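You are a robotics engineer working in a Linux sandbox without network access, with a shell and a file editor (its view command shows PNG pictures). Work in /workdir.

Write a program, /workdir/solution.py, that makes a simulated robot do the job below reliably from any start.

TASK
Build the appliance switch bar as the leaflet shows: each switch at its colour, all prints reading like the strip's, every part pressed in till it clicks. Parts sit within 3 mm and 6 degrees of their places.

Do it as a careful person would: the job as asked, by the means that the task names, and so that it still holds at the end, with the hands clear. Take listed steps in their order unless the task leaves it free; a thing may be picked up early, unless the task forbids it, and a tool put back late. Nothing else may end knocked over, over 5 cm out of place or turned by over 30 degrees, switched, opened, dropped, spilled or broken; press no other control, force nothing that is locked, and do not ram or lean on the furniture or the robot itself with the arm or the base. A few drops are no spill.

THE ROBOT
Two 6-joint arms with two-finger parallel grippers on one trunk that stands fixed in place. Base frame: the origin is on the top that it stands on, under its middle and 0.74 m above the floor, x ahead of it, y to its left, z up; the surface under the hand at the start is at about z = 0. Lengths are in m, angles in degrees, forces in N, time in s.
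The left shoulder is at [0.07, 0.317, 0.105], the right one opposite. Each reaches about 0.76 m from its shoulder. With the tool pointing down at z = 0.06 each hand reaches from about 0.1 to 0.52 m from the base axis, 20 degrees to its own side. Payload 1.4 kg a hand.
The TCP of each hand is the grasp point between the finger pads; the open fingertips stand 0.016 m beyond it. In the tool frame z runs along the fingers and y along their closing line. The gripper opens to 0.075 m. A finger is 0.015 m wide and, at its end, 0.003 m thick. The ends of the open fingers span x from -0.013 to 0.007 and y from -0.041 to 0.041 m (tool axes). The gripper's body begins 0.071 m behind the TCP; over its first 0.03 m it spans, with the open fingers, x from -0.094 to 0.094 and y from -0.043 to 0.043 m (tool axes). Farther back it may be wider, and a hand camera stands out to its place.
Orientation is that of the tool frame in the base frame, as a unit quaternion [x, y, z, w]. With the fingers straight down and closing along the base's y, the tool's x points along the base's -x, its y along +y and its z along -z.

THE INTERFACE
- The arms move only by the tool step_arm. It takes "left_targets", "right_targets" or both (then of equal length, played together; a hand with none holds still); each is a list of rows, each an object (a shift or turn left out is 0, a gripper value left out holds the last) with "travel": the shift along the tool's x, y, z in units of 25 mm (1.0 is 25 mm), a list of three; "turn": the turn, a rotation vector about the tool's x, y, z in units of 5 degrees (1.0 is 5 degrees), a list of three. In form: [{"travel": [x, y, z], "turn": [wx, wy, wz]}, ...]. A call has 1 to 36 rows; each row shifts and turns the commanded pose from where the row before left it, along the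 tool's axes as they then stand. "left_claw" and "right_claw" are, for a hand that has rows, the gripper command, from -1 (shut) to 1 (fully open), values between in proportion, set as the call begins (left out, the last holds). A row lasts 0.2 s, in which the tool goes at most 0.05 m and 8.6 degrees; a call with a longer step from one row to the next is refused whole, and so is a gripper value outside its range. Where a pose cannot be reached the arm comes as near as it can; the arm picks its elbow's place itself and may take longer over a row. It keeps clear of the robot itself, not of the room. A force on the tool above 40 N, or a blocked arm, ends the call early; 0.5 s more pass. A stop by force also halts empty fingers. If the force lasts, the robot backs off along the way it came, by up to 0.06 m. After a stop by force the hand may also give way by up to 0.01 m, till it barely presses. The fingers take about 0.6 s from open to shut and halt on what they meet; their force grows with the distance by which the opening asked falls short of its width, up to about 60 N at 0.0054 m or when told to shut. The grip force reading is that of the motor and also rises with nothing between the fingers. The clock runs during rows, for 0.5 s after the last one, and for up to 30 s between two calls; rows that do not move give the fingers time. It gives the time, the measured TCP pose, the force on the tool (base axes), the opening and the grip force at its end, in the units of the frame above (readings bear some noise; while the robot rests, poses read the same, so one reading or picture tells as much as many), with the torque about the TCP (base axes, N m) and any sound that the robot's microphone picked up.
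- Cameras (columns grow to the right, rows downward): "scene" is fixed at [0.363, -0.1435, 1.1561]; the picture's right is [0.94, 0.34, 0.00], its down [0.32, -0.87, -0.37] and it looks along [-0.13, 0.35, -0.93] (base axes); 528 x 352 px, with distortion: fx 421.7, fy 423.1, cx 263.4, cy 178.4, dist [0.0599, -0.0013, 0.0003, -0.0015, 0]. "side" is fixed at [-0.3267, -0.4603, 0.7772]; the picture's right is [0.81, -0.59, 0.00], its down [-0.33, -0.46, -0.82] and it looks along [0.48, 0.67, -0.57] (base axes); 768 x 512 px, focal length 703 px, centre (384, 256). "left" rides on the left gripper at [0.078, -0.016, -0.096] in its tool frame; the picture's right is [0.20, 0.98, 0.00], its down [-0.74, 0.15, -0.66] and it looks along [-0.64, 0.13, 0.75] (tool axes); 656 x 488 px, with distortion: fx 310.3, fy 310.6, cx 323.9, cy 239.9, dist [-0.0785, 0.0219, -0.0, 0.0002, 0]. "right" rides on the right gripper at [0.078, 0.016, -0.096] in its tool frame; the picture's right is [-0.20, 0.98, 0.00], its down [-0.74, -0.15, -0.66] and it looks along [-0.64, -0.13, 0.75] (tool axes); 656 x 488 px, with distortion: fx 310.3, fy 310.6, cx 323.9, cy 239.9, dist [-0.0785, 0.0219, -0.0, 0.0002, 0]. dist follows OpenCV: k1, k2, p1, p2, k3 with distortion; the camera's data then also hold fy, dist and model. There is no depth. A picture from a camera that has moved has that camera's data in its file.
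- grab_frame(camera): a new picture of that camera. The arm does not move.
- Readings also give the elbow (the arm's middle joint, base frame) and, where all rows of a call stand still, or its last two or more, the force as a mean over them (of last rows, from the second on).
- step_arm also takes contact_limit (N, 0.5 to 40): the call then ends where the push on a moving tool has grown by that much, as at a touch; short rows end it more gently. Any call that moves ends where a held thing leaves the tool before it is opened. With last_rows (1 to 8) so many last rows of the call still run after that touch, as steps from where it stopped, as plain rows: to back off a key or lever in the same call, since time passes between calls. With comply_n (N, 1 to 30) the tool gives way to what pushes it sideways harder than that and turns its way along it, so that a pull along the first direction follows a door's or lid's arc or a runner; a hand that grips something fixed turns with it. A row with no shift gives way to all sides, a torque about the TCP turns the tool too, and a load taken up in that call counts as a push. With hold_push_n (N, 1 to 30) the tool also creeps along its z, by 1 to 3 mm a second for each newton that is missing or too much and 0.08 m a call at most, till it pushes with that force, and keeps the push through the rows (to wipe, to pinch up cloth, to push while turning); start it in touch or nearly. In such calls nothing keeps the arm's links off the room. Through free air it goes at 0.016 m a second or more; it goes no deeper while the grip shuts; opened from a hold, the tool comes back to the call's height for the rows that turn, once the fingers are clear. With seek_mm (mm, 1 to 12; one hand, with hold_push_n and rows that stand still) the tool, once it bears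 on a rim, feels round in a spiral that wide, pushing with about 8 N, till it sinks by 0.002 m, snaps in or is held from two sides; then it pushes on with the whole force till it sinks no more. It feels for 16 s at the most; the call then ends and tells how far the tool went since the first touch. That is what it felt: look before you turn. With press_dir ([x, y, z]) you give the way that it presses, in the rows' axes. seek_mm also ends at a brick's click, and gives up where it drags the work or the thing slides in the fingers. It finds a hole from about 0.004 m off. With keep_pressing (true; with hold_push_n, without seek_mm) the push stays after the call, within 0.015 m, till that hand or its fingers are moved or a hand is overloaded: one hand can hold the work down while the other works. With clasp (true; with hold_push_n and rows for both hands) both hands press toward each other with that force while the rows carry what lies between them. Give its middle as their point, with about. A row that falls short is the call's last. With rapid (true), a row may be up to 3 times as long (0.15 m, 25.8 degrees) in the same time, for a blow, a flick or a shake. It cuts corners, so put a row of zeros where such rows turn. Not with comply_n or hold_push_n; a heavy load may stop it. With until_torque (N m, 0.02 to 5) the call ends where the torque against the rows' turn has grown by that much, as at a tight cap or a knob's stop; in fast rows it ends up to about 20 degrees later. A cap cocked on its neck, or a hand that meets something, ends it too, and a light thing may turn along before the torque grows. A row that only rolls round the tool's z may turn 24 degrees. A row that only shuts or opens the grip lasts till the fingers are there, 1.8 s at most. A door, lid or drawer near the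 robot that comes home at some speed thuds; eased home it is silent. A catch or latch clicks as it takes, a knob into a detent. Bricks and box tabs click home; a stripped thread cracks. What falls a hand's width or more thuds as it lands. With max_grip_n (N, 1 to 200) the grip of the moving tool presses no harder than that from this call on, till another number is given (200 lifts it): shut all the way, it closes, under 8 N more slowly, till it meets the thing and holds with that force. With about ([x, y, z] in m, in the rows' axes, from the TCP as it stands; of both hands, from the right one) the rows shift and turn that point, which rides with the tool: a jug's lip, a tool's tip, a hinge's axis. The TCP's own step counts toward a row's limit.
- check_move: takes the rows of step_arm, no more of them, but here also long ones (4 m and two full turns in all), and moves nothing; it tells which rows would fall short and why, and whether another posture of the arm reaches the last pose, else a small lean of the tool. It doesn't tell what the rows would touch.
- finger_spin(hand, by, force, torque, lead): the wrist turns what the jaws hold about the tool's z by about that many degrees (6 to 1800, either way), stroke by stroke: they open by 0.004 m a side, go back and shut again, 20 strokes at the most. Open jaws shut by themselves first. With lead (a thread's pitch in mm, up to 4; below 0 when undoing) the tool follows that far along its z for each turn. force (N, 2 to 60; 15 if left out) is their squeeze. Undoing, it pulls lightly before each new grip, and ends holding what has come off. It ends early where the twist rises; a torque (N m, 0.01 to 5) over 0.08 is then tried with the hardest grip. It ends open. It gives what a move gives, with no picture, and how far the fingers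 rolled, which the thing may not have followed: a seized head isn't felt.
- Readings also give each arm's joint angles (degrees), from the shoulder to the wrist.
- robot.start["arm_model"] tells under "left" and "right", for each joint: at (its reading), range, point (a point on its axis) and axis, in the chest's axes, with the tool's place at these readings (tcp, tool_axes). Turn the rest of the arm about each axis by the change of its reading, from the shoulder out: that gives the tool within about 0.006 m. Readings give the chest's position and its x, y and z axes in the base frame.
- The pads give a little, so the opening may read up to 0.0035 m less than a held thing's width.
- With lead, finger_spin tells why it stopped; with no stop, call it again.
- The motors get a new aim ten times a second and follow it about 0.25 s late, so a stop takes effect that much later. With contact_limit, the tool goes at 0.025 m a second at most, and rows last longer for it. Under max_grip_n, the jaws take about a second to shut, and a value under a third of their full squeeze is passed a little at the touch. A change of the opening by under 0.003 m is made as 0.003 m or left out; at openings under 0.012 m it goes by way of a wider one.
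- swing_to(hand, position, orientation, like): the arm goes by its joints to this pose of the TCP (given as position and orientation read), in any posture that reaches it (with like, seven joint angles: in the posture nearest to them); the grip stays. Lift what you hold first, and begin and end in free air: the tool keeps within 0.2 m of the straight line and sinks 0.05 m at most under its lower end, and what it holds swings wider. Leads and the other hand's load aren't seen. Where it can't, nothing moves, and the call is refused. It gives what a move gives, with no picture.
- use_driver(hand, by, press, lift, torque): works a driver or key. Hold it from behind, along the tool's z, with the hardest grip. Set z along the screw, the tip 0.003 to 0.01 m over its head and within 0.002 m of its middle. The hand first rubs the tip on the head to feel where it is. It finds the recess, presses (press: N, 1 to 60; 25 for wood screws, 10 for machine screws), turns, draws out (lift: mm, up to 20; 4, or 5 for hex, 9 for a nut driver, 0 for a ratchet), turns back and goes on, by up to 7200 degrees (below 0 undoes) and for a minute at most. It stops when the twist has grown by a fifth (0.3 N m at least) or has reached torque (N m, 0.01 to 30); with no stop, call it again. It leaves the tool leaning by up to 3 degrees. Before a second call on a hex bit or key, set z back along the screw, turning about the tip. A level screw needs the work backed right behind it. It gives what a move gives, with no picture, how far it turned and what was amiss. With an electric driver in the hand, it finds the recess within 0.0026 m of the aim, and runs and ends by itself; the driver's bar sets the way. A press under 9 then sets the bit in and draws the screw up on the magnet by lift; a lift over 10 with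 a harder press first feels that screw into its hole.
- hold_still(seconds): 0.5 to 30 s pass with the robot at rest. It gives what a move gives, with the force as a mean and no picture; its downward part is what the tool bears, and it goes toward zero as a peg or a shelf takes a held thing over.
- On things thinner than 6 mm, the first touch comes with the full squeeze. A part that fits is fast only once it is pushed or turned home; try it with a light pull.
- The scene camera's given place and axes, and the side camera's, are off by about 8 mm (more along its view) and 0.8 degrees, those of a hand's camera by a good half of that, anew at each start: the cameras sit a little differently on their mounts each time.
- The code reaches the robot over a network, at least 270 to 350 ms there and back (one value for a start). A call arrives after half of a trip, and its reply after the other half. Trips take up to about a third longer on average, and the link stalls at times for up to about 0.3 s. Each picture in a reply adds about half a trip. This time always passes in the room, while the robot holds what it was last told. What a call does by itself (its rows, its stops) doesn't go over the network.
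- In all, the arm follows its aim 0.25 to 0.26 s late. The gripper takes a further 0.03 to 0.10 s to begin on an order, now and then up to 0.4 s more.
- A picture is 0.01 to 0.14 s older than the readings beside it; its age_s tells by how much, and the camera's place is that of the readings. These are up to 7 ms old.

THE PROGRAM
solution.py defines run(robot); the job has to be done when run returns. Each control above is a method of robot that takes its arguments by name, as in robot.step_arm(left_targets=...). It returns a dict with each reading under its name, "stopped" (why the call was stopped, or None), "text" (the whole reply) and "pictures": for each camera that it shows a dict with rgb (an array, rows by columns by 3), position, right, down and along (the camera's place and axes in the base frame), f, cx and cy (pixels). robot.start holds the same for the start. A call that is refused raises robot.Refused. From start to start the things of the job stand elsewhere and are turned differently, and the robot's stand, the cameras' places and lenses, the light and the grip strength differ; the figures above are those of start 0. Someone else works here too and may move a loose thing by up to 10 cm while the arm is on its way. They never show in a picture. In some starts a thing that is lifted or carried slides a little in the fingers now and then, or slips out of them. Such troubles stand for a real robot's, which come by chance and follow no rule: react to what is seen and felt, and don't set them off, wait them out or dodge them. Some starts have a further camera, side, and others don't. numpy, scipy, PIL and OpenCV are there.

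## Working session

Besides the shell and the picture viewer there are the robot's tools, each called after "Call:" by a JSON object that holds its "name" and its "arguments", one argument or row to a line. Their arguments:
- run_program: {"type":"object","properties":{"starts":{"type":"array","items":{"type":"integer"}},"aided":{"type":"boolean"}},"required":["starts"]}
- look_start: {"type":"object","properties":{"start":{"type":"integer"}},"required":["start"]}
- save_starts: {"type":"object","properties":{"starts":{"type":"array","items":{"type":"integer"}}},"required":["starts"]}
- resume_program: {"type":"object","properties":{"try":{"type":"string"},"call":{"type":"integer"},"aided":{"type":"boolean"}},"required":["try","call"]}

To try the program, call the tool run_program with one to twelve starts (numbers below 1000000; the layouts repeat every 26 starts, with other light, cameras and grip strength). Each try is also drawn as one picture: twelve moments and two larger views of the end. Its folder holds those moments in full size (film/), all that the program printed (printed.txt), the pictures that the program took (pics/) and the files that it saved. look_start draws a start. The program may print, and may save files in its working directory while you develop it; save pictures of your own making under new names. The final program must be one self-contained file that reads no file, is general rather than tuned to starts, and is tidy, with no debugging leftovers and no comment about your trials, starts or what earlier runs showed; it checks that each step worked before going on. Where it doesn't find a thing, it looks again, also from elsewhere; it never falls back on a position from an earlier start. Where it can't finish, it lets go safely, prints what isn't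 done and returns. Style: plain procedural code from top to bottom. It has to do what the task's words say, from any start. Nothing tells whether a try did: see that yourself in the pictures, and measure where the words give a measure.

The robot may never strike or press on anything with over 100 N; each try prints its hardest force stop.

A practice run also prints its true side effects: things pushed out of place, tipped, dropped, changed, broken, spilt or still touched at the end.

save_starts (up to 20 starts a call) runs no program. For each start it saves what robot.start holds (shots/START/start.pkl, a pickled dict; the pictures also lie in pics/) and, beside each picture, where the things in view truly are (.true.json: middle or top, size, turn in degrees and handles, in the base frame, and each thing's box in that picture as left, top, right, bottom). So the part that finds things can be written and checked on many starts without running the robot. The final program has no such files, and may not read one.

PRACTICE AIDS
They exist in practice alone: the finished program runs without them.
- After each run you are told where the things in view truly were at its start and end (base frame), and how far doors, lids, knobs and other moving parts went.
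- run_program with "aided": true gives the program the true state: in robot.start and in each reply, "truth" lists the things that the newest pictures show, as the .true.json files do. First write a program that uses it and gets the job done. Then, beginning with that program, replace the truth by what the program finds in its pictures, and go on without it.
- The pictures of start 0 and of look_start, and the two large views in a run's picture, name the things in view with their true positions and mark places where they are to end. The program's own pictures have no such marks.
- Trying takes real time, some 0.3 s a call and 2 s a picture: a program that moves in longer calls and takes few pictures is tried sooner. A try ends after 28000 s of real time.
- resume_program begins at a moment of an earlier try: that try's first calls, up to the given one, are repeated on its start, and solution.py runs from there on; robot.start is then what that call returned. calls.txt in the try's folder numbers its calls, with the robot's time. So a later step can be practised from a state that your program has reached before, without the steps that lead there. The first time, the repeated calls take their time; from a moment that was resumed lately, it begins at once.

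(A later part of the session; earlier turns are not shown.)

```bash
cd /workdir; cat src/3_vision.py
```

```text
# ---------------------------------------------------------------- fitting shapes to pictures

def make_view(picture, camera=None):
    """An undistorted picture with its camera's pose and maps of its edges by direction."""
    lens = np.array([(picture["f"], 0, picture["cx"]), (0, picture.get("fy", picture["f"]), picture["cy"]), (0, 0, 1)])
    size = picture["rgb"].shape[1::-1]
    maps = cv2.initUndistortRectifyMap(lens, np.array(picture.get("dist", np.zeros(5)), float), None, lens, size, cv2.CV_32F)
    rgb = cv2.remap(picture["rgb"].astype(np.float32), *maps, cv2.INTER_CUBIC, borderMode=cv2.BORDER_REPLICATE)
    rgb = cv2.GaussianBlur(np.clip(rgb, 0, 255), (0, 0), 0.6)
    if camera is None:
        camera = shift(*np.multiply(picture["position"], 1000))
        camera[:3, :3] = Rotation.from_matrix(np.transpose([picture[k] for k in ("right", "down", "along")])).as_matrix()
    return Record(rgb=rgb, lens=lens, size=np.array(size), camera=camera, screens=[], edge_maps={})


def edge_maps(view, blur):
    if 0 not in view.edge_maps:
        soft = cv2.GaussianBlur(np.sqrt(view.rgb + 8), (0, 0), 0.7)
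        dx, dy = (cv2.Sobel(soft, cv2.CV_32F, k, 1 - k, scale=1 / 8) for k in (1, 0))
        xx, xy, yy = ((a * b).sum(2) for a, b in ((dx, dx), (dx, dy), (dy, dy)))
        strength, angle = (xx + yy) / (xx + yy + 0.12), np.arctan2(2 * xy, xx - yy)
        view.edge_maps[0] = [strength * np.maximum(np.cos(angle - np.float32(k * np.pi / 4)), 0) ** 2 for k in range(8)]
    if blur not in view.edge_maps:
        kernel = cv2.getStructuringElement(cv2.MORPH_ELLIPSE, (blur | 1, blur | 1))
        maps = np.array([cv2.GaussianBlur(cv2.dilate(one, kernel), (0, 0), blur / 2) for one in view.edge_maps[0]])
        maps -= 0.6 * maps.mean(0)
        maps[:, [0, -1]] = maps[:, :, [0, -1]] = 0
        view.edge_maps[blur] = maps
    return view.edge_maps[blur]


def project(view, points, pose=np.eye(4)):
    seen = carry(inv(view.camera) @ pose, points) @ view.lens.T
    return seen[..., :2] / np.maximum(seen[..., 2:], 1e-3)


def in_frame(view, pixels, border):
    return ((pixels > border) & (pixels < view.size - 1 - border)).all(-1)


def colours_at(view, pixels):
    pixels = np.atleast_3d(pixels.astype(np.float32)).reshape(len(pixels), -1, 2)
    return cv2.remap(view.rgb, pixels, None, cv2.INTER_LINEAR, borderMode=cv2.BORDER_REPLICATE)


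def visible_edges(view, shape, pose, screens=None):
    """The shape's edge points that can be seen, with the edges' normals in the picture."""
    pixels = project(view, shape.points, pose)
    along = project(view, shape.points + shape.directions, pose) - pixels
    length = norm(along, axis=1)
    shown = in_frame(view, pixels, 4) & (length > 0.15)
    if shape.planes is not None:
        shown[shown] = ~hidden(shape.planes, shape.points[shown], (inv(pose) @ view.camera)[:3, 3])
    if screens is not None:
        shown[shown] = ~hidden(screens, carry(pose, shape.points[shown]), view.camera[:3, 3])
    return shape.points[shown], along[shown, ::-1] * (-1, 1) / length[shown, None]


def rate(view, shape, poses, blur, screens=None, most=160):
    """How well each of some like poses of the shape lies on the picture's edges."""
    points, normals = visible_edges(view, shape, poses[0], screens)
    if len(points) < 12:
        return np.zeros(len(poses))
    every = len(points) // most + 1
    layer = np.round(np.arctan2(normals[::every, 1], normals[::every, 0]) * 8 / np.pi).astype(int) % 8
    x, y = np.moveaxis(np.clip(project(view, points[::every], poses) + 0.5, 0, view.size - 1).astype(int), -1, 0)
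    return edge_maps(view, blur)[layer, y, x].mean(1)


def edge_offsets(view, pixels, normals, reach):
    """How far along its normal the picture has an edge for each pixel, and how far to trust it."""
    steps = np.arange(-reach - 2.0, reach + 3)
    across = pixels[:, None] + steps[:, None] * normals[:, None]
    profile = sum(colours_at(view, across + k * normals[:, None, ::-1] * (-1, 1)) for k in (-2, 0, 2)) / 3
    slope = norm(profile[:, 2:] - profile[:, :-2], axis=2) / 2
    middle = slope[:, 1:-1]
    contrast = middle / np.sqrt(profile[:, 2:-2].mean(2) / 128 + 0.15)
    peaks = (middle >= slope[:, :-2]) & (middle > slope[:, 2:]) & (contrast > 4.5)
    merit = peaks * np.sqrt(contrast) * np.exp(-(steps[2:-2] / reach) ** 2)
    row, best = np.arange(len(pixels)), merit.argmax(1)
    a, b, c = (slope[row, best + k] for k in range(3))
    trust = peaks[row, best] * np.minimum(1, contrast[row, best] / 16)
    return np.where(trust > 0, steps[best + 2] + 0.5 * (a - c) / np.minimum(a - 2 * b + c, -1e-6), 0), trust


def align(view, shape, pose, pivot, doubt, screens=None, move=np.zeros(6), reaches=(6, 4, 3, 2, 2)):
    """Moves the shape about the pivot, within the doubt, till its edges lie on the picture's."""
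    local, prior = inv(pivot) @ pose, np.diag(1 / np.square(doubt))
    for reach in reaches:
        points, normals = visible_edges(view, shape, pivot @ twist(move) @ local, screens)
        if len(points) < 12:
            return Record(pose=pose, score=0, count=0)
        pixels = project(view, points, pivot @ twist(move) @ local)
        offsets, trust = edge_offsets(view, pixels, normals, reach)
        nudged = project(view, points, pivot @ twist(move + np.eye(6) * 0.01) @ local)
        slope = ((nudged - pixels) * normals).sum(2).T / 0.01
        change = np.zeros(6)
        for _ in range(4):
            misses = offsets - slope @ change
            weights = trust / (1 + (misses * 4 / reach) ** 2) ** 2 * 4 / reach ** 2
            knowledge = slope.T @ (slope * weights[:, None])
            change = np.linalg.solve(knowledge + prior, slope.T @ (weights * offsets) - prior @ move)
        move = move + change
    hits = (trust > 0) & (np.abs(misses) < 0.8)
    return Record(pose=pivot @ twist(move) @ local, score=hits.mean(), count=len(points), move=move, knowledge=knowledge)


def fit(view, shape, pose, pivot, doubt, screens=None, enough=0.7, tries=3):
    """Like align, but if that fails it searches the whole doubt from coarse to fine."""
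    doubt = np.array(doubt, float)
    best = align(view, shape, pose, pivot, doubt, screens)
    for _ in range(tries):
        if best.score >= enough:
            break
        moves = np.zeros((1, 6))
        for blur, share in ((9, 1), (5, 0.4), (3, 0.15)):
            moves = np.r_[moves, moves[job.random.integers(len(moves), size=2500)] + job.random.normal(size=(2500, 6)) * doubt * share]
            moves = moves[np.argsort(-rate(view, shape, pivot @ twist(moves) @ inv(pivot) @ pose, blur, screens))[:12]]
        for move in moves[[0, 5]]:
            best = max(best, align(view, shape, pose, pivot, doubt, screens, move), key=lambda result: result.score)
    return best


def calibrate_mount(hand, view):
    """Finds where the camera sits on the gripper from the edges of the fingers."""
    edges = []
    for side, corners in ((-1, [(7.44, 2.83, 15.96), (6.8, 0, 15.96), (7.57, 7.74, -11.82), (7.62, 21.11, -44),
                                (-4.98, -0.4, 14.61), (-45.9, 2.05, -32)]),
                          (1, [(7.77, 2.69, 15.7), (6.78, 0, 15.7), (8.08, 7.29, -11.96), (8.21, 22.11, -48),
                               (-4.59, -0.38, 14.54), (-45.5, 1.83, -32)])):
        corners = (np.array(corners) + (0, hand.width / 2, 0)) * (1, side * hand.side, 1)
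        edges += list(corners[[(0, 2), (2, 3), (0, 1), (4, 5)], :])
    points, directions = spread_along(edges, 1)
    fingers = Record(points=points, directions=directions, planes=None)
    view.camera = hand.mount
    result = fit(view, fingers, np.eye(4), shift(*hand.mount[:3, 3]), (5, 5, 5, 0.3, 0.3, 0.3), enough=0.9)
    if result.score > 0.6:
        hand.mount = inv(result.pose) @ hand.mount
    return result.score > 0.6


def built_shape():
    """The bar with all that has been fitted to it so far."""
    pieces = [(BAR, np.eye(4))] + [(SHAPES[part.kind], part.pose) for part in job.parts if part.fitted and part.kind != "grommet"]
    return Record(points=np.concatenate([carry(pose, shape.points) for shape, pose in pieces]),
                  directions=np.concatenate([shape.directions @ pose[:3, :3].T for shape, pose in pieces]),
                  planes=faces(np.concatenate([carry(pose, shape.solids) for shape, pose in pieces])))


def look(hand):
    """A picture from the hand, placed by the bar where that is in sight, else by the arm's model."""
    picture = take_picture(hand.name)
    tool = tool_at(hand, hand.q)
    view = make_view(picture, tool @ hand.mount)
    gripper = list(gripper_solids(hand.width))
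    held = [] if hand.held is None else list(carry(hand.grip, SHAPES[hand.held.kind].solids))
    screens = faces([*carry(tool, np.array(gripper + held)), *arm_solids(hand, hand.q)[:-2], *LEAFLETS])
    slope = sensitivity(hand, hand.q)
    floor = np.array([0.45, 0.45, 0.45, 0.17, 0.17, 0.17])
    doubt = np.sqrt(np.diag(slope @ hand.doubt @ slope.T) + 4 * floor ** 2)
    bar = built_shape()
    view.placed = False
    if len(visible_edges(view, bar, np.eye(4), screens)[0]) > 70:
        result = fit(view, bar, np.eye(4), tool, doubt, screens, 0.65, 2 if hand.calibrated else 10)
        view.placed = result.score > (0.5 if hand.calibrated else 0.62) and result.count > 70
        if view.placed:
            tool = inv(result.pose) @ tool
            learn(hand, hand.q, tool, np.diag(floor ** 2) + 4 * inv(result.knowledge + np.eye(6) * 1e-3))
    view.hand, view.tool, view.camera = hand, tool, tool @ hand.mount
    view.bias = inv(tool) @ tool_at(hand, hand.q)
    if hand.held is not None:
        hand.held.pose = tool @ hand.grip
    view.screens = [*carry(tool, np.array(gripper)), *arm_solids(hand, hand.q)[:-2]]
    view.doubt = np.where(view.placed, floor * 2, doubt)
    if view.placed:
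        read_strip(view)
    return view


def search_bar(view):
    """Likely poses of the bar on the bench, in the frame that the view's camera is given in."""
    places = lattice(np.arange(120, 460, 6), np.arange(-150, 520, 6))
    places = places[np.argsort(norm(places - places.mean(0), axis=1))]
    blur = 3 if view.camera[2, 3] > 600 else 9
    board = np.r_[lattice((-150, -138, 138, 150), (-30, 0, 30), [18]), lattice(np.arange(-120, 121, 40), [45], [18])]
    guesses = []
    for angle in np.arange(-126, -53, 4):
        poses = shift(*places.T, 0) @ turn("z", angle)
        poses = poses[in_frame(view, project(view, poses[:, :3, 3]), 20)]
        if len(poses):
            red, green, _ = np.moveaxis(colours_at(view, project(view, board, poses)), -1, 0)
            scores = rate(view, BAR, poses, blur) * (red > 1.13 * green).mean(1)
            guesses += [(scores[k], poses[k]) for k in np.argsort(-scores)[:40:10]]
    guesses.sort(key=lambda guess: -guess[0])
    doubt = (8, 8, 8, 1, 1, 3) if blur == 3 else (15, 15, 12, 4, 4, 4)
    results = [fit(view, BAR, pose, pose, doubt, tries=int(blur > 3)) for score, pose in guesses[:12] if score > 0.6 * guesses[0][0]]
    return max(results, key=lambda result: result.score, default=Record(score=0))


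# ---------------------------------------------------------------- recognising the parts

LEGIBLE = 1000  # the evidence for a module's kind once its print has been read


def hue_name(colours):
    """The rocker colour of each pixel, or "" where it is too pale or too dark for one."""
    hue, saturation, value = cv2.cvtColor(np.float32(colours).reshape(-1, 1, 3) / 255, cv2.COLOR_RGB2HSV)[:, 0].T
    names = np.select([(hue < 14) | (hue > 330), (hue > 38) & (hue < 66) & (saturation > 0.6),
                       (hue > 112) & (hue < 170) & (saturation > 0.42), (hue > 195) & (hue < 250)], COLOURS, "")
    return np.where((saturation > 0.33) & (saturation * value > 0.1), names, "")


def commonest_hue(colours, share):
    names = hue_name(colours)
    best = max(COLOURS, key=lambda name: (names == name).sum())
    return best if (names == best).mean() > share else "fuse"


def read_print(view, pose, kind):
    """1 where the module's print (a word over a bar) is upright, -1 where it is upside down, 0 where it is not legible."""
    patch = lattice(np.arange(-7.5, 7.6, 0.5), np.arange(-13, 13.1, 0.5), [FLANGE + (0.25 if kind == "fuse" else 3)])
    grey = colours_at(view, project(view, patch, pose)).mean(2).reshape(31, 53) * (-1 if kind == "yellow" else 1)
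    x, y = np.abs(patch[:, 0]).reshape(31, 53)[4:-4, 4:-4], patch[:, 1].reshape(31, 53)[4:-4, 4:-4]
    if kind == "fuse":
        ink = 1.0 * (x < 5.8) * (np.abs(y - 6.4) < 2.3) + (x < 4.8) * (np.abs(y + 7.5) < 0.9)
    else:
        ink = 0.4 * (np.abs(y - 6.3) < 1.7) + (x < 3.6) * (np.abs(y + 7.6) < 1.4)
    grey, *prints = (cv2.GaussianBlur(one, (0, 0), 1) - cv2.GaussianBlur(one, (0, 1), 7)
                     for one in map(np.float32, (grey, ink, ink[:, ::-1])))
    upright, reverse = (cv2.matchTemplate(grey, one, cv2.TM_CCOEFF_NORMED).max() for one in prints)
    return np.sign(upright - reverse) * (max(upright, reverse) > 0.82 and abs(upright - reverse) > 0.1)


def read_module(view, part, screens):
    """Reads a module's colour and which way its print runs. Glare hides colours, so the lack of one counts for little."""
    eye = (inv(part.pose) @ view.camera)[:3, 3]
    face = lattice(np.arange(-7.5, 8), np.arange(-12.5, 13), [FLANGE + 1.5])
    rim = np.r_[lattice([-9.6, 9.6], np.arange(-12.5, 13), [FLANGE + 1.7]), lattice(np.arange(-7.5, 8), [-14.3, 14.3], [FLANGE + 1.7])]
    outward = np.where(np.abs(rim[:, 0]) > 9, np.sign(rim[:, 0]) * eye[0], np.sign(rim[:, 1]) * eye[1])
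    points, facing = np.r_[face, rim], np.r_[np.full(len(face), eye[2] - FLANGE), 2 * outward] / norm(eye)
    pixels = project(view, points, part.pose)
    shown = (facing > 0.25) & in_frame(view, pixels, 2) & ~hidden(SHAPES["module"].planes, points, eye, 0.6)
    shown &= ~hidden(screens, carry(part.pose, points), view.camera[:3, 3], 1)
    area = facing[shown].sum() * (view.lens[0, 0] / norm(eye)) ** 2
    if area < 25:
        return
    kind = commonest_hue(colours_at(view, pixels[shown]), 0.35)
    way = read_print(view, part.pose, kind) if shown[:len(face)].mean() > 0.85 and area > 150 else 0
    evidence = LEGIBLE if way else min(area, 600) if kind != "fuse" else 25 * (area > 250)
    if evidence > 0.7 * part.evidence:
        part.kind, part.evidence = kind, evidence
    if way < 0:
        part.pose = part.pose @ turn("z", 180)


def read_strip(view):
    """Notes the colour of the strip's mark at each slot that is in full view; a fuse has none."""
    screens = screens_for(view)
    for x, votes in zip(SLOTS, job.strip):
        points = lattice(x + np.arange(-8, 9, 4), (-38, -35.5), [18.2])
        pixels = project(view, points)
        if in_frame(view, pixels, 4).all() and not hidden(screens, points, view.camera[:3, 3]).any():
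            votes.append(commonest_hue(colours_at(view, pixels), 0.5))


def screens_for(view, part=None):
    others = [carry(other.pose, SHAPES[other.kind].solids) for other in job.parts if other is not part]
    return faces([*view.screens, *BAR.solids, *LEAFLETS, *(solid for solids in others for solid in solids)])


def is_bench(colours):
    """The bench is a pale green."""
    red, green, blue = np.moveaxis(np.log(colours + 6), -1, 0)
    greenness = green - (red + blue) / 2
    return (greenness > 0.075) & (greenness < 0.5) & (red - green < 0.04)


def looks_right(view, kind, pose, screens):
    """Whether the picture has the part's colour where it would be: white on a module's top, black all over a grommet."""
    if kind in FRAMES:
        return True
    if kind == "grommet":
        points = carry(pose, circle(0, 0, CAP / 2, 9))
    else:
        solids = carry(pose, SHAPES[kind].solids)
        quads = sides(solids[:2])[faces(solids[:2])[..., 2].T > 0.6]
        rims = np.concatenate([quads, (quads + np.roll(quads, 1, 1)) / 2], 1)
        points = (0.86 * rims + 0.14 * rims.mean(1, keepdims=True)).reshape(-1, 3)
        screens = np.concatenate([screens, faces(solids)], 1)
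    points = points[in_frame(view, project(view, points), 2) & ~hidden(screens, points, view.camera[:3, 3])]
    everything = view.rgb[::8, ::8].reshape(-1, 3)
    if len(points) < 3 or not is_bench(everything).any():
        return False
    colours = colours_at(view, project(view, points))[:, 0]
    brightness = np.percentile(colours.mean(1), 65) / np.median(everything[is_bench(everything)].mean(1))
    return brightness < 0.8 if kind == "grommet" else brightness > 0.88 and is_bench(colours).mean() < 0.6


def at_rest(part):
    """The part's pose, set down on the bench if it is close to a way of resting there."""
    for rest in MODULE_RESTS if part.kind in MODULES else GROMMET_RESTS if part.kind == "grommet" else ():
        for up in (rest[2, :3], rest[2, :3] * (-1, -1, 1)):
            if up @ part.pose[2, :3] > 0.99 and abs(part.pose[2, 3] - rest[2, 3]) < 4:
                pose = part.pose @ twist(np.r_[0, 0, 0, np.degrees(np.cross(up, part.pose[2, :3]))])
                return raised(pose, rest[2, 3] - pose[2, 3])
    return part.pose


def least_score(kind):
    """The share of its edges that a part must show; a black one shows few."""
    return 0.44 if kind == "grommet" else 0.53


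def refit(view, part, share=0.65):
    """Looks for the part close to where it was. Gives True, False, or None if that place is out of sight."""
    shape, screens = SHAPES[part.kind], screens_for(view, part)
    whole = (~hidden(shape.planes, shape.points, (inv(part.pose) @ view.camera)[:3, 3])).sum()
    if len(visible_edges(view, shape, part.pose, screens)[0]) < whole * (0.3 if part.kind in FRAMES else share):
        return None
    result = fit(view, shape, at_rest(part), shift(*part.pose[:3, 3]), np.hypot((2.5, 2.5, 1, 1, 1, 4), view.doubt), screens, 0.68, 2)
    if result.score < least_score(part.kind) or not looks_right(view, part.kind, result.pose, screens):
        return False
    part.pose, part.score = result.pose, result.score
    if part.kind in MODULES:
        read_module(view, part, screens)
    return True


def new_part(kind, pose, score):
    return Record(kind=kind, pose=pose, score=score, fitted=False, evidence=0, failures=0, misses=0)


def identify(view, place):
    """The module or grommet that lies about this place, or None."""
    screens = screens_for(view)
    offsets = lattice(np.arange(-18, 19, 3), np.arange(-18, 19, 3))
    offsets = offsets[np.argsort(norm(offsets, axis=1))] + place
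    blur = 3 if norm(view.camera[:3, 3] - (*place, 0)) > 230 else 5
    guesses = []
    for kind, rests in (("module", MODULE_RESTS), ("grommet", GROMMET_RESTS)):
        for rest in rests:
            lying = abs(rest[2, 2]) < 0.9
            middle = shift(*-carry(rest, (0, 0, -5 * (kind == "module")))[:2], 0) @ rest
            found = []
            for angle in range(0, 360 if lying else 180 if kind == "module" else 1, 10):
                poses = shift(*offsets.T, 0) @ turn("z", angle) @ middle
                scores = rate(view, SHAPES[kind], poses, blur, most=70)
                found.append((scores.max(), poses[scores.argmax()]))
            found.sort(key=lambda guess: -guess[0])
            guesses += [(kind, pose) for _, pose in found[:5 if rest is ON_SIDE else 2]]
    best = None
    for kind, pose in guesses:
        result = align(view, SHAPES[kind], pose, shift(*pose[:3, 3]), np.hypot((4, 4, 1, 1, 1, 8), view.doubt), screens)
        if result.score > (least_score(kind) if best is None else best.score) and result.count > 30 and looks_right(view, kind, result.pose, screens):
            best = new_part(kind, result.pose, result.score)
    if best is not None and best.kind == "module":
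        read_module(view, best, screens)
    return best


def in_plain_sight(view, points):
    rays = view.camera[:3, 3] - points
    return (in_frame(view, project(view, points), 22) & (norm(rays, axis=1) < 400) & (rays[:, 2] > 0.55 * norm(rays, axis=1))
            & ~hidden(faces(view.screens), points, view.camera[:3, 3], 7))


def forget(part):
    job.parts = [other for other in job.parts if other is not part]


def search_frame(view, kind):
    """The grid or the plate, wherever it lies in this view, or None."""
    shape, screens = SHAPES[kind], screens_for(view)
    places = lattice(np.arange(BENCH[0] + 100, BENCH[1] - 100, 5), np.arange(-150, BENCH[3], 5), (0, 12, 30, BOX_TOP))
    places = places[in_frame(view, project(view, places), 0) & (norm(places - view.camera[:3, 3], axis=1) < 380)]
    places = places[np.argsort(norm(project(view, places) - view.size / 2, axis=1))]
    guesses = []
    for angle in range(-90, 90, 4) if len(places) else ():
        poses = shift(*places.T) @ turn("z", angle)
        scores = rate(view, shape, poses, 9, most=60)
        guesses += [(scores[k], poses[k]) for k in np.argsort(-scores)[:24:8]]
    guesses.sort(key=lambda guess: -guess[0])
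    results = [fit(view, shape, pose, pose, (6, 6, 8, 4, 4, 3), screens, tries=1) for _, pose in guesses[:12]]
    best = max((result for result in results if result.count > 90), key=lambda result: result.score, default=None)
    return new_part(kind, best.pose, best.score) if best is not None and best.score > 0.68 else None


def notice(view, but=None):
    """Brings the list of loose parts up to date with what this view shows."""
    for part in [part for part in job.parts if not part.fitted and part is not view.hand.held and part is not but]:
        if in_plain_sight(view, part.pose[None, :3, 3])[0] and refit(view, part) is False and part.kind not in FRAMES:
            forget(part)
    for kind in set(FRAMES) - {part.kind for part in job.parts}:
        job.parts += filter(None, [search_frame(view, kind)])
    pixels = lattice(np.arange(3, view.size[0], 4), np.arange(3, view.size[1], 4))
    pixels = pixels[~is_bench(colours_at(view, pixels)[:, 0])]
    rays = np.c_[pixels, np.ones(len(pixels))] @ (view.camera[:3, :3] @ inv(view.lens)).T
    eye = view.camera[:3, 3]
    rays = rays[rays[:, 2] < -0.5 * norm(rays, axis=1)]
    points = eye + rays * (12 - eye[2]) / rays[:, 2:]
    points = points[is_over_bench(points) & (norm(points - eye, axis=1) < 420)]
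    held = [carry(part.pose, solid) for part in job.parts if part is view.hand.held for solid in SHAPES[part.kind].hull]
    known = faces([*view.screens, *held, *surroundings(view.hand)])
    on_bench = eye + (points - eye) * (eye[2] - 1) / (eye[2] - 12)
    points = points[~hidden(known, on_bench, eye, 3)]
    for _ in range(8):
        if len(points) < 8:
            break
        areas = (4 * norm(points - eye, axis=1) / view.lens[0, 0]) ** 2
        near = norm(points[::3, None] - points, axis=2) < 20
        if (near @ areas).max() < 130:
            break
        place = points[near[(near @ areas).argmax()]].mean(0)
        part = identify(view, place[:2])
        if part is not None and is_over_bench(part.pose[:3, 3], 15) and all(
                norm(part.pose[:3, 3] - other.pose[:3, 3]) > 18 for other in job.parts):
            job.parts.append(part)
            points = points[~hidden(faces(carry(part.pose, SHAPES[part.kind].hull)), points, eye, 4)]
        points = points[norm(points - place, axis=1) > 22]
```

```bash
cd /workdir; cat src/4_search.py src/5_planning.py
```

```text
# ---------------------------------------------------------------- looking round

def park(hand):
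    """Folds the arm where it is, then swings it aside."""
    anchor(hand)
    follow(hand, [np.r_[hand.aim[0], FOLDED[1:5], hand.aim[5]], hand.aside])


def make_room_for(hand):
    other = job.hands["right" if hand.name == "left" else "left"]
    if np.abs(other.q - other.aside).max() > 5:
        travel(other, other.aside)


def reach_any(hand, postures):
    """Goes to the first of some postures that there is a clear way to."""
    for q in postures[:4]:
        try:
            travel(hand, q, 75)
            return True
        except Trouble:
            continue
    return False


def viewpoints(hand, target, ranges, margin=20):
    """Clear postures from which the hand's camera sees a point, the nearest first."""
    angle, tilt, reach = lattice(np.arange(0, 360, 15), (-25, -12, 0, 12, 25), ranges).T
    sight = np.outer(reach, (-0.33, 0.05 * hand.side, 0.94)) + hand.mount[:3, 3]
    q = joints_for(hand, shift(*target) @ turn("z", angle) @ turn("y", tilt) @ DOWN @ shift(*-sight.T))
    q = q[slack(q) > 1]
    if len(q):
        planes = faces(surroundings(hand))
        q = q[clearance(hand, q, planes, 75, load_points(hand)) > margin]
        eyes = (tool_at(hand, q) @ hand.mount)[:, :3, 3]
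        q = q[[not hidden(planes, [np.add(target, (0, 0, 20))], eye)[0] for eye in eyes]]
    return q[np.argsort(norm((q - hand.q) * EFFORT, axis=1))]


def find_bar():
    """Finds the bar roughly, and with that where the arms stand in its frame."""
    hand = job.hands["left"]
    for swing in (None, -10, -45, 25):
        if swing is None:
            view = make_view(take_picture("scene"))
        else:
            follow(hand, [np.array([swing, -25, 115, 85, 0, 0.0])])
            view = make_view(take_picture("left"), hand.read @ hand.mount)
        result = search_bar(view)
        if result.score > 0.4:
            level = shift(*result.pose[:2, 3], 0) @ turn("z", np.degrees(np.arctan2(result.pose[1, 0], result.pose[0, 0])))
            for each in job.hands.values():
                each.stand, each.errors, each.doubt = inv(level) @ each.foot, 0 * ERROR_SIZES, np.diag(ERROR_SIZES ** 2)
                # The tool itself is nearly where it is read, whatever the joints' offsets.
                q = np.array([0, 15, 100, 65, 0, 0.0])
                learn(each, q, tool_at(each, q), np.diag(np.square([14, 14, 5, 30, 30, 30])))
            if calibrate_arm(hand):
                return
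    raise Trouble("the bar was not found")


def calibrate_arm(hand):
    """Looks at the bar from unlike postures."""
    make_room_for(hand)
    nearest = np.clip(hand.stand[0, 3], -70, 100)
    tried, sights = [], 0
    for _ in range(8):
        q = viewpoints(hand, (nearest + (job.random.uniform(-50, 50) if sights else 0), 0, 40), (190, 230), 25 if sights else 45)
        if len(q):
            novelty = np.min([norm(q - old, axis=1) for old in tried], 0) if tried else -norm(q[:, 4:], axis=1)
            reach_any(hand, q[np.argsort(0.2 * norm(q - hand.q, axis=1) - np.minimum(novelty, 70))])
            tried.append(hand.q)
            sights += look(hand).placed
            hand.calibrated = sights >= 2
        if sights == 4:
            break
    hand.usable = hand.calibrated
    return hand.calibrated


def call_on(hand):
    """Readies an arm for work."""
    make_room_for(hand)
    if not hand.calibrated and not calibrate_arm(hand):
        raise Trouble("the %s arm can't see the bar" % hand.name)


def explore(found, around=None):
    """Looks over the bench, or the part of it round a place, till found() holds."""
    cells = lattice(np.arange(BENCH[0] + 20, BENCH[1] - 40, 30), np.arange(BENCH[2] + 50, BENCH[3] - 20, 30), [20])
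    if around is not None:
        cells = cells[norm(cells[:, :2] - around[:2], axis=1) < 130]
    for hand in job.hands.values():
        cells = cells[distance(faces([*BAR.solids, *arm_solids(hand, hand.q)[:5]]), cells) > 8]
    for hand, reach in zip(job.hands.values(), (570, 520)):
        for _ in range(20):
            mine = norm(cells[:, :2] - hand.stand[:2, 3], axis=1) < reach
            if found() or not mine.any():
                break
            if not hand.calibrated and not calibrate_arm(hand):
                break
            make_room_for(hand)
            first = np.argmin(np.where(mine, norm(cells - tool_at(hand, hand.q)[:3, 3], axis=1), np.inf))
            target = cells[mine & (norm(cells - cells[first], axis=1) < 150)].mean(0)
            choices = viewpoints(hand, target, (240, 280))[:60]
            if not len(choices):
                choices = viewpoints(hand, cells[first], (180, 240, 300))[:60]
            gripper = gripper_solids(75)
            gains = [in_plain_sight(Record(camera=tool @ hand.mount, lens=hand.lens, size=hand.size, screens=carry(tool, gripper)), cells).sum()
                     for tool in tool_at(hand, choices)] if len(choices) else []
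            if reach_any(hand, choices[np.argsort(-np.divide(gains, 150 + norm((choices - hand.q) * EFFORT, axis=1)))]):
                view = look(hand)
                notice(view)
                seen = in_plain_sight(view, cells) & ~hidden(faces([*BAR.solids, *LEAFLETS]), cells, view.camera[:3, 3])
            else:
                seen = np.zeros(len(cells), bool)
            cells = cells[~seen & ((np.arange(len(cells)) != first) | (seen.sum() > 3))]
    return found()


def get_ready(robot):
    job.robot, job.reading = robot, robot.start
    for name in ("left", "right"):
        set_up_hand(name)
    take_reading(robot.start)
    for hand in job.hands.values():
        view = make_view(robot.start["pictures"][hand.name])
        hand.lens, hand.size = view.lens, view.size
        known = calibrate_mount(hand, view)
        park(hand)
        if not known:
            calibrate_mount(hand, make_view(take_picture(hand.name)))
    find_bar()
    job.parts += [new_part(kind, pose, 0) for kind, pose in RACK_PLACES.items()]


# ---------------------------------------------------------------- planning a part's way to its seat

def grasp_pair(place, tilt, width, cost, pad=(1, 0, 13), play=8):
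    """The two grasps that close along the place's y, tilted about it, with the place at this point of the pads."""
    return [Record(tool=place @ turn("y", tilt) @ DOWN @ turn("z", flip) @ inv(shift(*pad)),
                   width=width, opening=min(75, width + 2 * play), cost=cost) for flip in (0, 180)]


def grasps_for(kind):
    """Grasps as poses of the tool in the part's frame; the usual ones cost nothing."""
    grasps = []
    if kind == "grommet":
        for tilt, play in lattice((-16, -8, 0, -25, 12, -35, 24, 35), (7, 4)):
            place, pad = shift(0, 0, 2.6 + 4.5 * abs(np.sin(np.radians(tilt)))), (1.3 - np.clip(tilt / 8, -2, 2), 0, 16)
            grasps += grasp_pair(place, tilt, 25.5, abs(tilt + 12) // 10 + 7 - play, pad, play)[:1]
    elif kind in FRAMES:
        for x, tilt, depth in lattice((0, -30, 30, -60, 60), (0, -12, 12, -24, 24), (9, 14)):
            cost = (x / 15) ** 2 + abs(tilt) // 13 * 2 + depth - 9
            grasps += grasp_pair(shift(x, 0, 4.5), tilt, np.ptp(SHAPES[kind].skin[:, 1]), cost, (0, 0, depth))
    else:
        flange, across, deep = shift(0, 0, FLANGE / 2), turn("z", 90), shift(0, 0, -4.8) @ turn("x", 90)
        grasps += grasp_pair(flange, 0, 38, 0, (-1, 0, 13)) + grasp_pair(flange @ across, 0, 24.8, 12, (-1, 0, 13))
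        grasps += grasp_pair(shift(0, 0, -10), 180, 32.9, 3)
        for side in (-1, 1):
            grasps += grasp_pair(flange, 20 * side, 38, 6, (-1, 0, 13))
            for tilt in (126, 135, 144):
                grasps += grasp_pair(shift(2 * side, 0, -13), tilt * side, 32.9, 3)
            for tilt in (36, 42, 48, 57, 66, 75, 84.4, 94, 103, 112, 122, 132):
                grasps += grasp_pair(flange @ shift(3.5 * side, 0, 0), tilt * side, 38, 0 if tilt in (42, 84.4) else 1)
                grasps += grasp_pair(flange @ shift(6 * side, 0, 0), tilt * side, 38, 8, play=4)
            for tilt in (42, 54, 66, 78, 90, 102, 114, 126, 138):
                grasps += grasp_pair(deep @ shift(3 * side, 0, 0), tilt * side, 34.8, 12, play=5)
                grasps += grasp_pair(flange @ across @ shift(10 * side, 0, 0), tilt * side, 24.8, 3)
            grasps += grasp_pair(flange @ shift(10.5 * side, 0, 0), 84.4 * side, 38, 9, play=5)
    return grasps


def hold_costs(hand, tools, opening, planes, lean, least=1):
    """How awkward it is to take or let go of a part with the tool at these poses; endless where it can't be done."""
    costs = np.full(len(tools), np.inf)
    left = np.flatnonzero(hand.usable & (opening * np.abs(tools[:, 2, 1]) < 10) & (tools[:, 2, 2] < -np.cos(np.radians(lean))))
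    if len(left):
        q, above = joints_for(hand, np.array([tools[left], hover_over(tools[left])]))
        spare = np.minimum(slack(q), slack(above) + 1)
        left, q, above, spare = (values[spare > 1.5] for values in (left, q, above, spare))
    if len(left):
        gap = np.minimum(clearance(hand, q, planes, opening), clearance(hand, above, planes, opening) - 2)
        strain = np.abs(q[:, 4]) / 60 + np.maximum(q[:, 2] - 128, 0) / 4
        costs[left] = np.where(gap > least, 14 / np.maximum(gap, 1) + 8 / spare + strain, np.inf)
    return costs + 3 * (hand.name == "right")


def placing_costs(hand, plan, grasp, planes, least=1):
    tools = plan.poses @ grasp.tool
    return np.r_[hold_costs(hand, tools[plan.is_seat], grasp.width + 5, planes, plan.lean, least),
                 hold_costs(hand, tools[~plan.is_seat], grasp.opening, planes, 56, least)]


def resting_places(part, seat):
    """Poses on free bench, near the part and its seat, in which it can be set down for a new grasp."""
    if part.kind in FRAMES:
        places = shift((-155, 0, 155), 135, 12)
        others = [other.pose[:3, 3] for other in job.parts if other.kind in FRAMES and not other.fitted and other is not part]
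        return places[[all(norm(place[:3, 3] - other) > 280 for other in others) for place in places]]
    spots = lattice(np.arange(BENCH[0] + 70, BENCH[1] - 60, 20), np.arange(BENCH[2] + 70, BENCH[3] - 10, 20), [10])
    hand = job.hands["left"]
    room = distance(faces([*surroundings(hand, part), *arm_solids(hand, hand.q)[:5]]), spots)
    merit = 2.5 * np.minimum(room, 90) - 0.6 * norm(spots - seat[:3, 3], axis=1) - 0.4 * norm(spots - part.pose[:3, 3], axis=1)
    chosen = []
    for spot in spots[room > 45][np.argsort(-merit[room > 45])]:
        if len(chosen) < 9 + 3 * min(part.failures, 4) and all(norm(spot - other) > 65 for other in chosen):
            chosen.append(spot)
    rests = GROMMET_RESTS[:1]
    if part.kind in MODULES:
        now = max((rest @ turn("z", k) for rest in MODULE_RESTS for k in (0, 180)), key=lambda rest: rest[2, :3] @ part.pose[2, :3])
        rests = [UPRIGHT] if now[2, 2] > 0.9 else [UPRIGHT, now] if now[2, 2] > -0.9 else [UPRIGHT, now, ON_SIDE]
    turned = np.concatenate([turn("z", np.arange(0, 360, 20)) @ rest for rest in rests])
    return np.concatenate([shift(x, y, 0) @ turned for x, y, _ in chosen])


def make_plan(part, seat):
    """The poses that the part can be brought to, with the cost of getting from each to the seat."""
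    seats = seat @ turn("z", np.arange(0, 360, 90 if part.kind == "grommet" else 360))
    poses = np.r_[seats, resting_places(part, seat)]
    plan = Record(poses=poses, is_seat=np.arange(len(poses)) < len(seats), lean=12 if part.kind in MODULES else 28,
                  planes={name: faces(surroundings(hand, part)) for name, hand in job.hands.items()})
    costs = np.array([placing_costs(hand, plan, grasp, plan.planes[hand.name]) + grasp.cost / 2 for hand in job.hands.values()
                      for grasp in grasps_for(part.kind) if grasp.cost <= 4 * part.failures])
    detour = (norm(poses[:, :3, 3] - seat[:3, 3], axis=1) + norm(poses[:, :3, 3] - part.pose[:3, 3], axis=1)) / 150
    plan.to_go = np.where(plan.is_seat, 0, np.inf)
    for _ in range(4):
        onward = (costs + plan.to_go).min(1, keepdims=True)
        plan.to_go = np.where(plan.is_seat, 0, (costs + onward).min(0) + detour + 12)
    return plan


def like_poses(part):
    """The poses that can't be told from the part's own."""
    return part.pose @ turn("z", np.arange(0, 360, 15 if part.kind == "grommet" else 360))


def choose_grasp(part, plan):
    """The best hand and grasp for the part as it lies, if there is one. After failures, chance has a say."""
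    poses, options = like_poses(part), []
    for hand in job.hands.values():
        for grasp in grasps_for(part.kind):
            costs = hold_costs(hand, poses @ grasp.tool, grasp.opening, plan.planes[hand.name], 56)
            costs += grasp.cost + part.failures * job.random.uniform(0, 4, len(poses))
            options.append((costs.min(), hand, grasp, poses[costs.argmin()]))
    least, best = np.inf, (None, None)
    for cost, hand, grasp, pose in sorted(options, key=lambda option: option[0]):
        if cost + (0 if abs(grasp.tool[2, 2]) > 0.85 else plan.to_go[~plan.is_seat].min()) < least:
            cost += (placing_costs(hand, plan, grasp, plan.planes[hand.name]) + plan.to_go).min()
            if cost < least:
                least, best, part.pose = cost, (hand, grasp), pose
    return best


def choose_place(hand, plan, may_fit):
    """The index of the best of the plan's poses for the part as it is held, if it can be brought to any."""
    as_held = Record(tool=inv(hand.grip), width=hand.grasp.width, opening=hand.grasp.opening)
    costs = placing_costs(hand, plan, as_held, faces(surroundings(hand)), -0.7) + np.minimum(plan.to_go, 500)
    costs += norm(joints_for(hand, plan.poses @ as_held.tool) - hand.q, axis=1) / 100
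    costs[plan.is_seat] += 0 if may_fit else np.inf
    return costs.argmin() if np.isfinite(costs.min()) else None


def touches(spot, turns, width, but=None, moves=()):
    """Ways to set the fingertips on a spot and then move them, as (cost, hand, pose of the tool), the best first."""
    ways = []
    for hand in job.hands.values():
        tools = spot @ turns @ DOWN @ shift(-1.3, 0, -16)
        costs = hold_costs(hand, tools, width, faces(surroundings(hand, None if moves else but)), 56) + 30 * (1 + tools[:, 2, 2])
        for move in moves:
            tools, costs = tools[np.isfinite(costs)], costs[np.isfinite(costs)]
            costs += hold_costs(hand, shift(*move) @ tools, width, faces(surroundings(hand, but)), 56)
        ways += [(cost, hand, tool) for cost, tool in zip(costs, tools) if np.isfinite(cost)]
    return sorted(ways, key=lambda way: way[0])


def choose_shove(part):
    """A hand, a pose of its shut fingers behind the part and a move that pushes that to where it is easier to take."""
    skin = carry(part.pose, SHAPES[part.kind].skin)
    middle = (skin.min(0) + skin.max(0)) / 2
    planes = {name: faces(surroundings(hand, part)) for name, hand in job.hands.items()}
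    left = job.hands["left"]
    near = faces([*surroundings(left, part), *arm_solids(left, left.q)[:5]])
    headings = turn("z", np.arange(0, 360, 20) + job.random.uniform(0, 20))[:, :3, 0]
    room = np.array([[distance(near, skin + heading * far).min() for far in (0, 9, 22, 45)] for heading in headings])
    free = (room.min(1) > np.minimum(room[:, 0] - 1, 4)) & is_over_bench(middle + 45 * headings, 45)
    ends = (shift(*45 * headings.T)[:, None] @ like_poses(part)).reshape(-1, 4, 4)
    costs = np.min([hold_costs(hand, ends @ grasp.tool, grasp.opening, planes[hand.name], 56) + grasp.cost
                    for hand in job.hands.values() for grasp in grasps_for(part.kind)], 0).reshape(len(headings), -1).min(1)
    towards, lean, spin = job.random.uniform(0, (360, 55, 360), (900, 3)).T
    turns = turn("z", towards) @ turn("y", lean) @ turn("z", spin)
    for heading in headings[free][np.argsort((np.minimum(costs, 40) - np.minimum(room[:, -1], 90) / 3)[free])]:
        for gap in (9, 20):
            spot, move = middle + (((skin - middle) @ heading).min() - gap) * heading, (gap + 40) * heading
            ways = touches(shift(*spot[:2], skin[:, 2].min() + 8), turns, 0, part, [move, move / 2])
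            if ways and ways[0][0] < 45:
                return *ways[0][1:], move
    raise Trouble("the part can't be got at")
```

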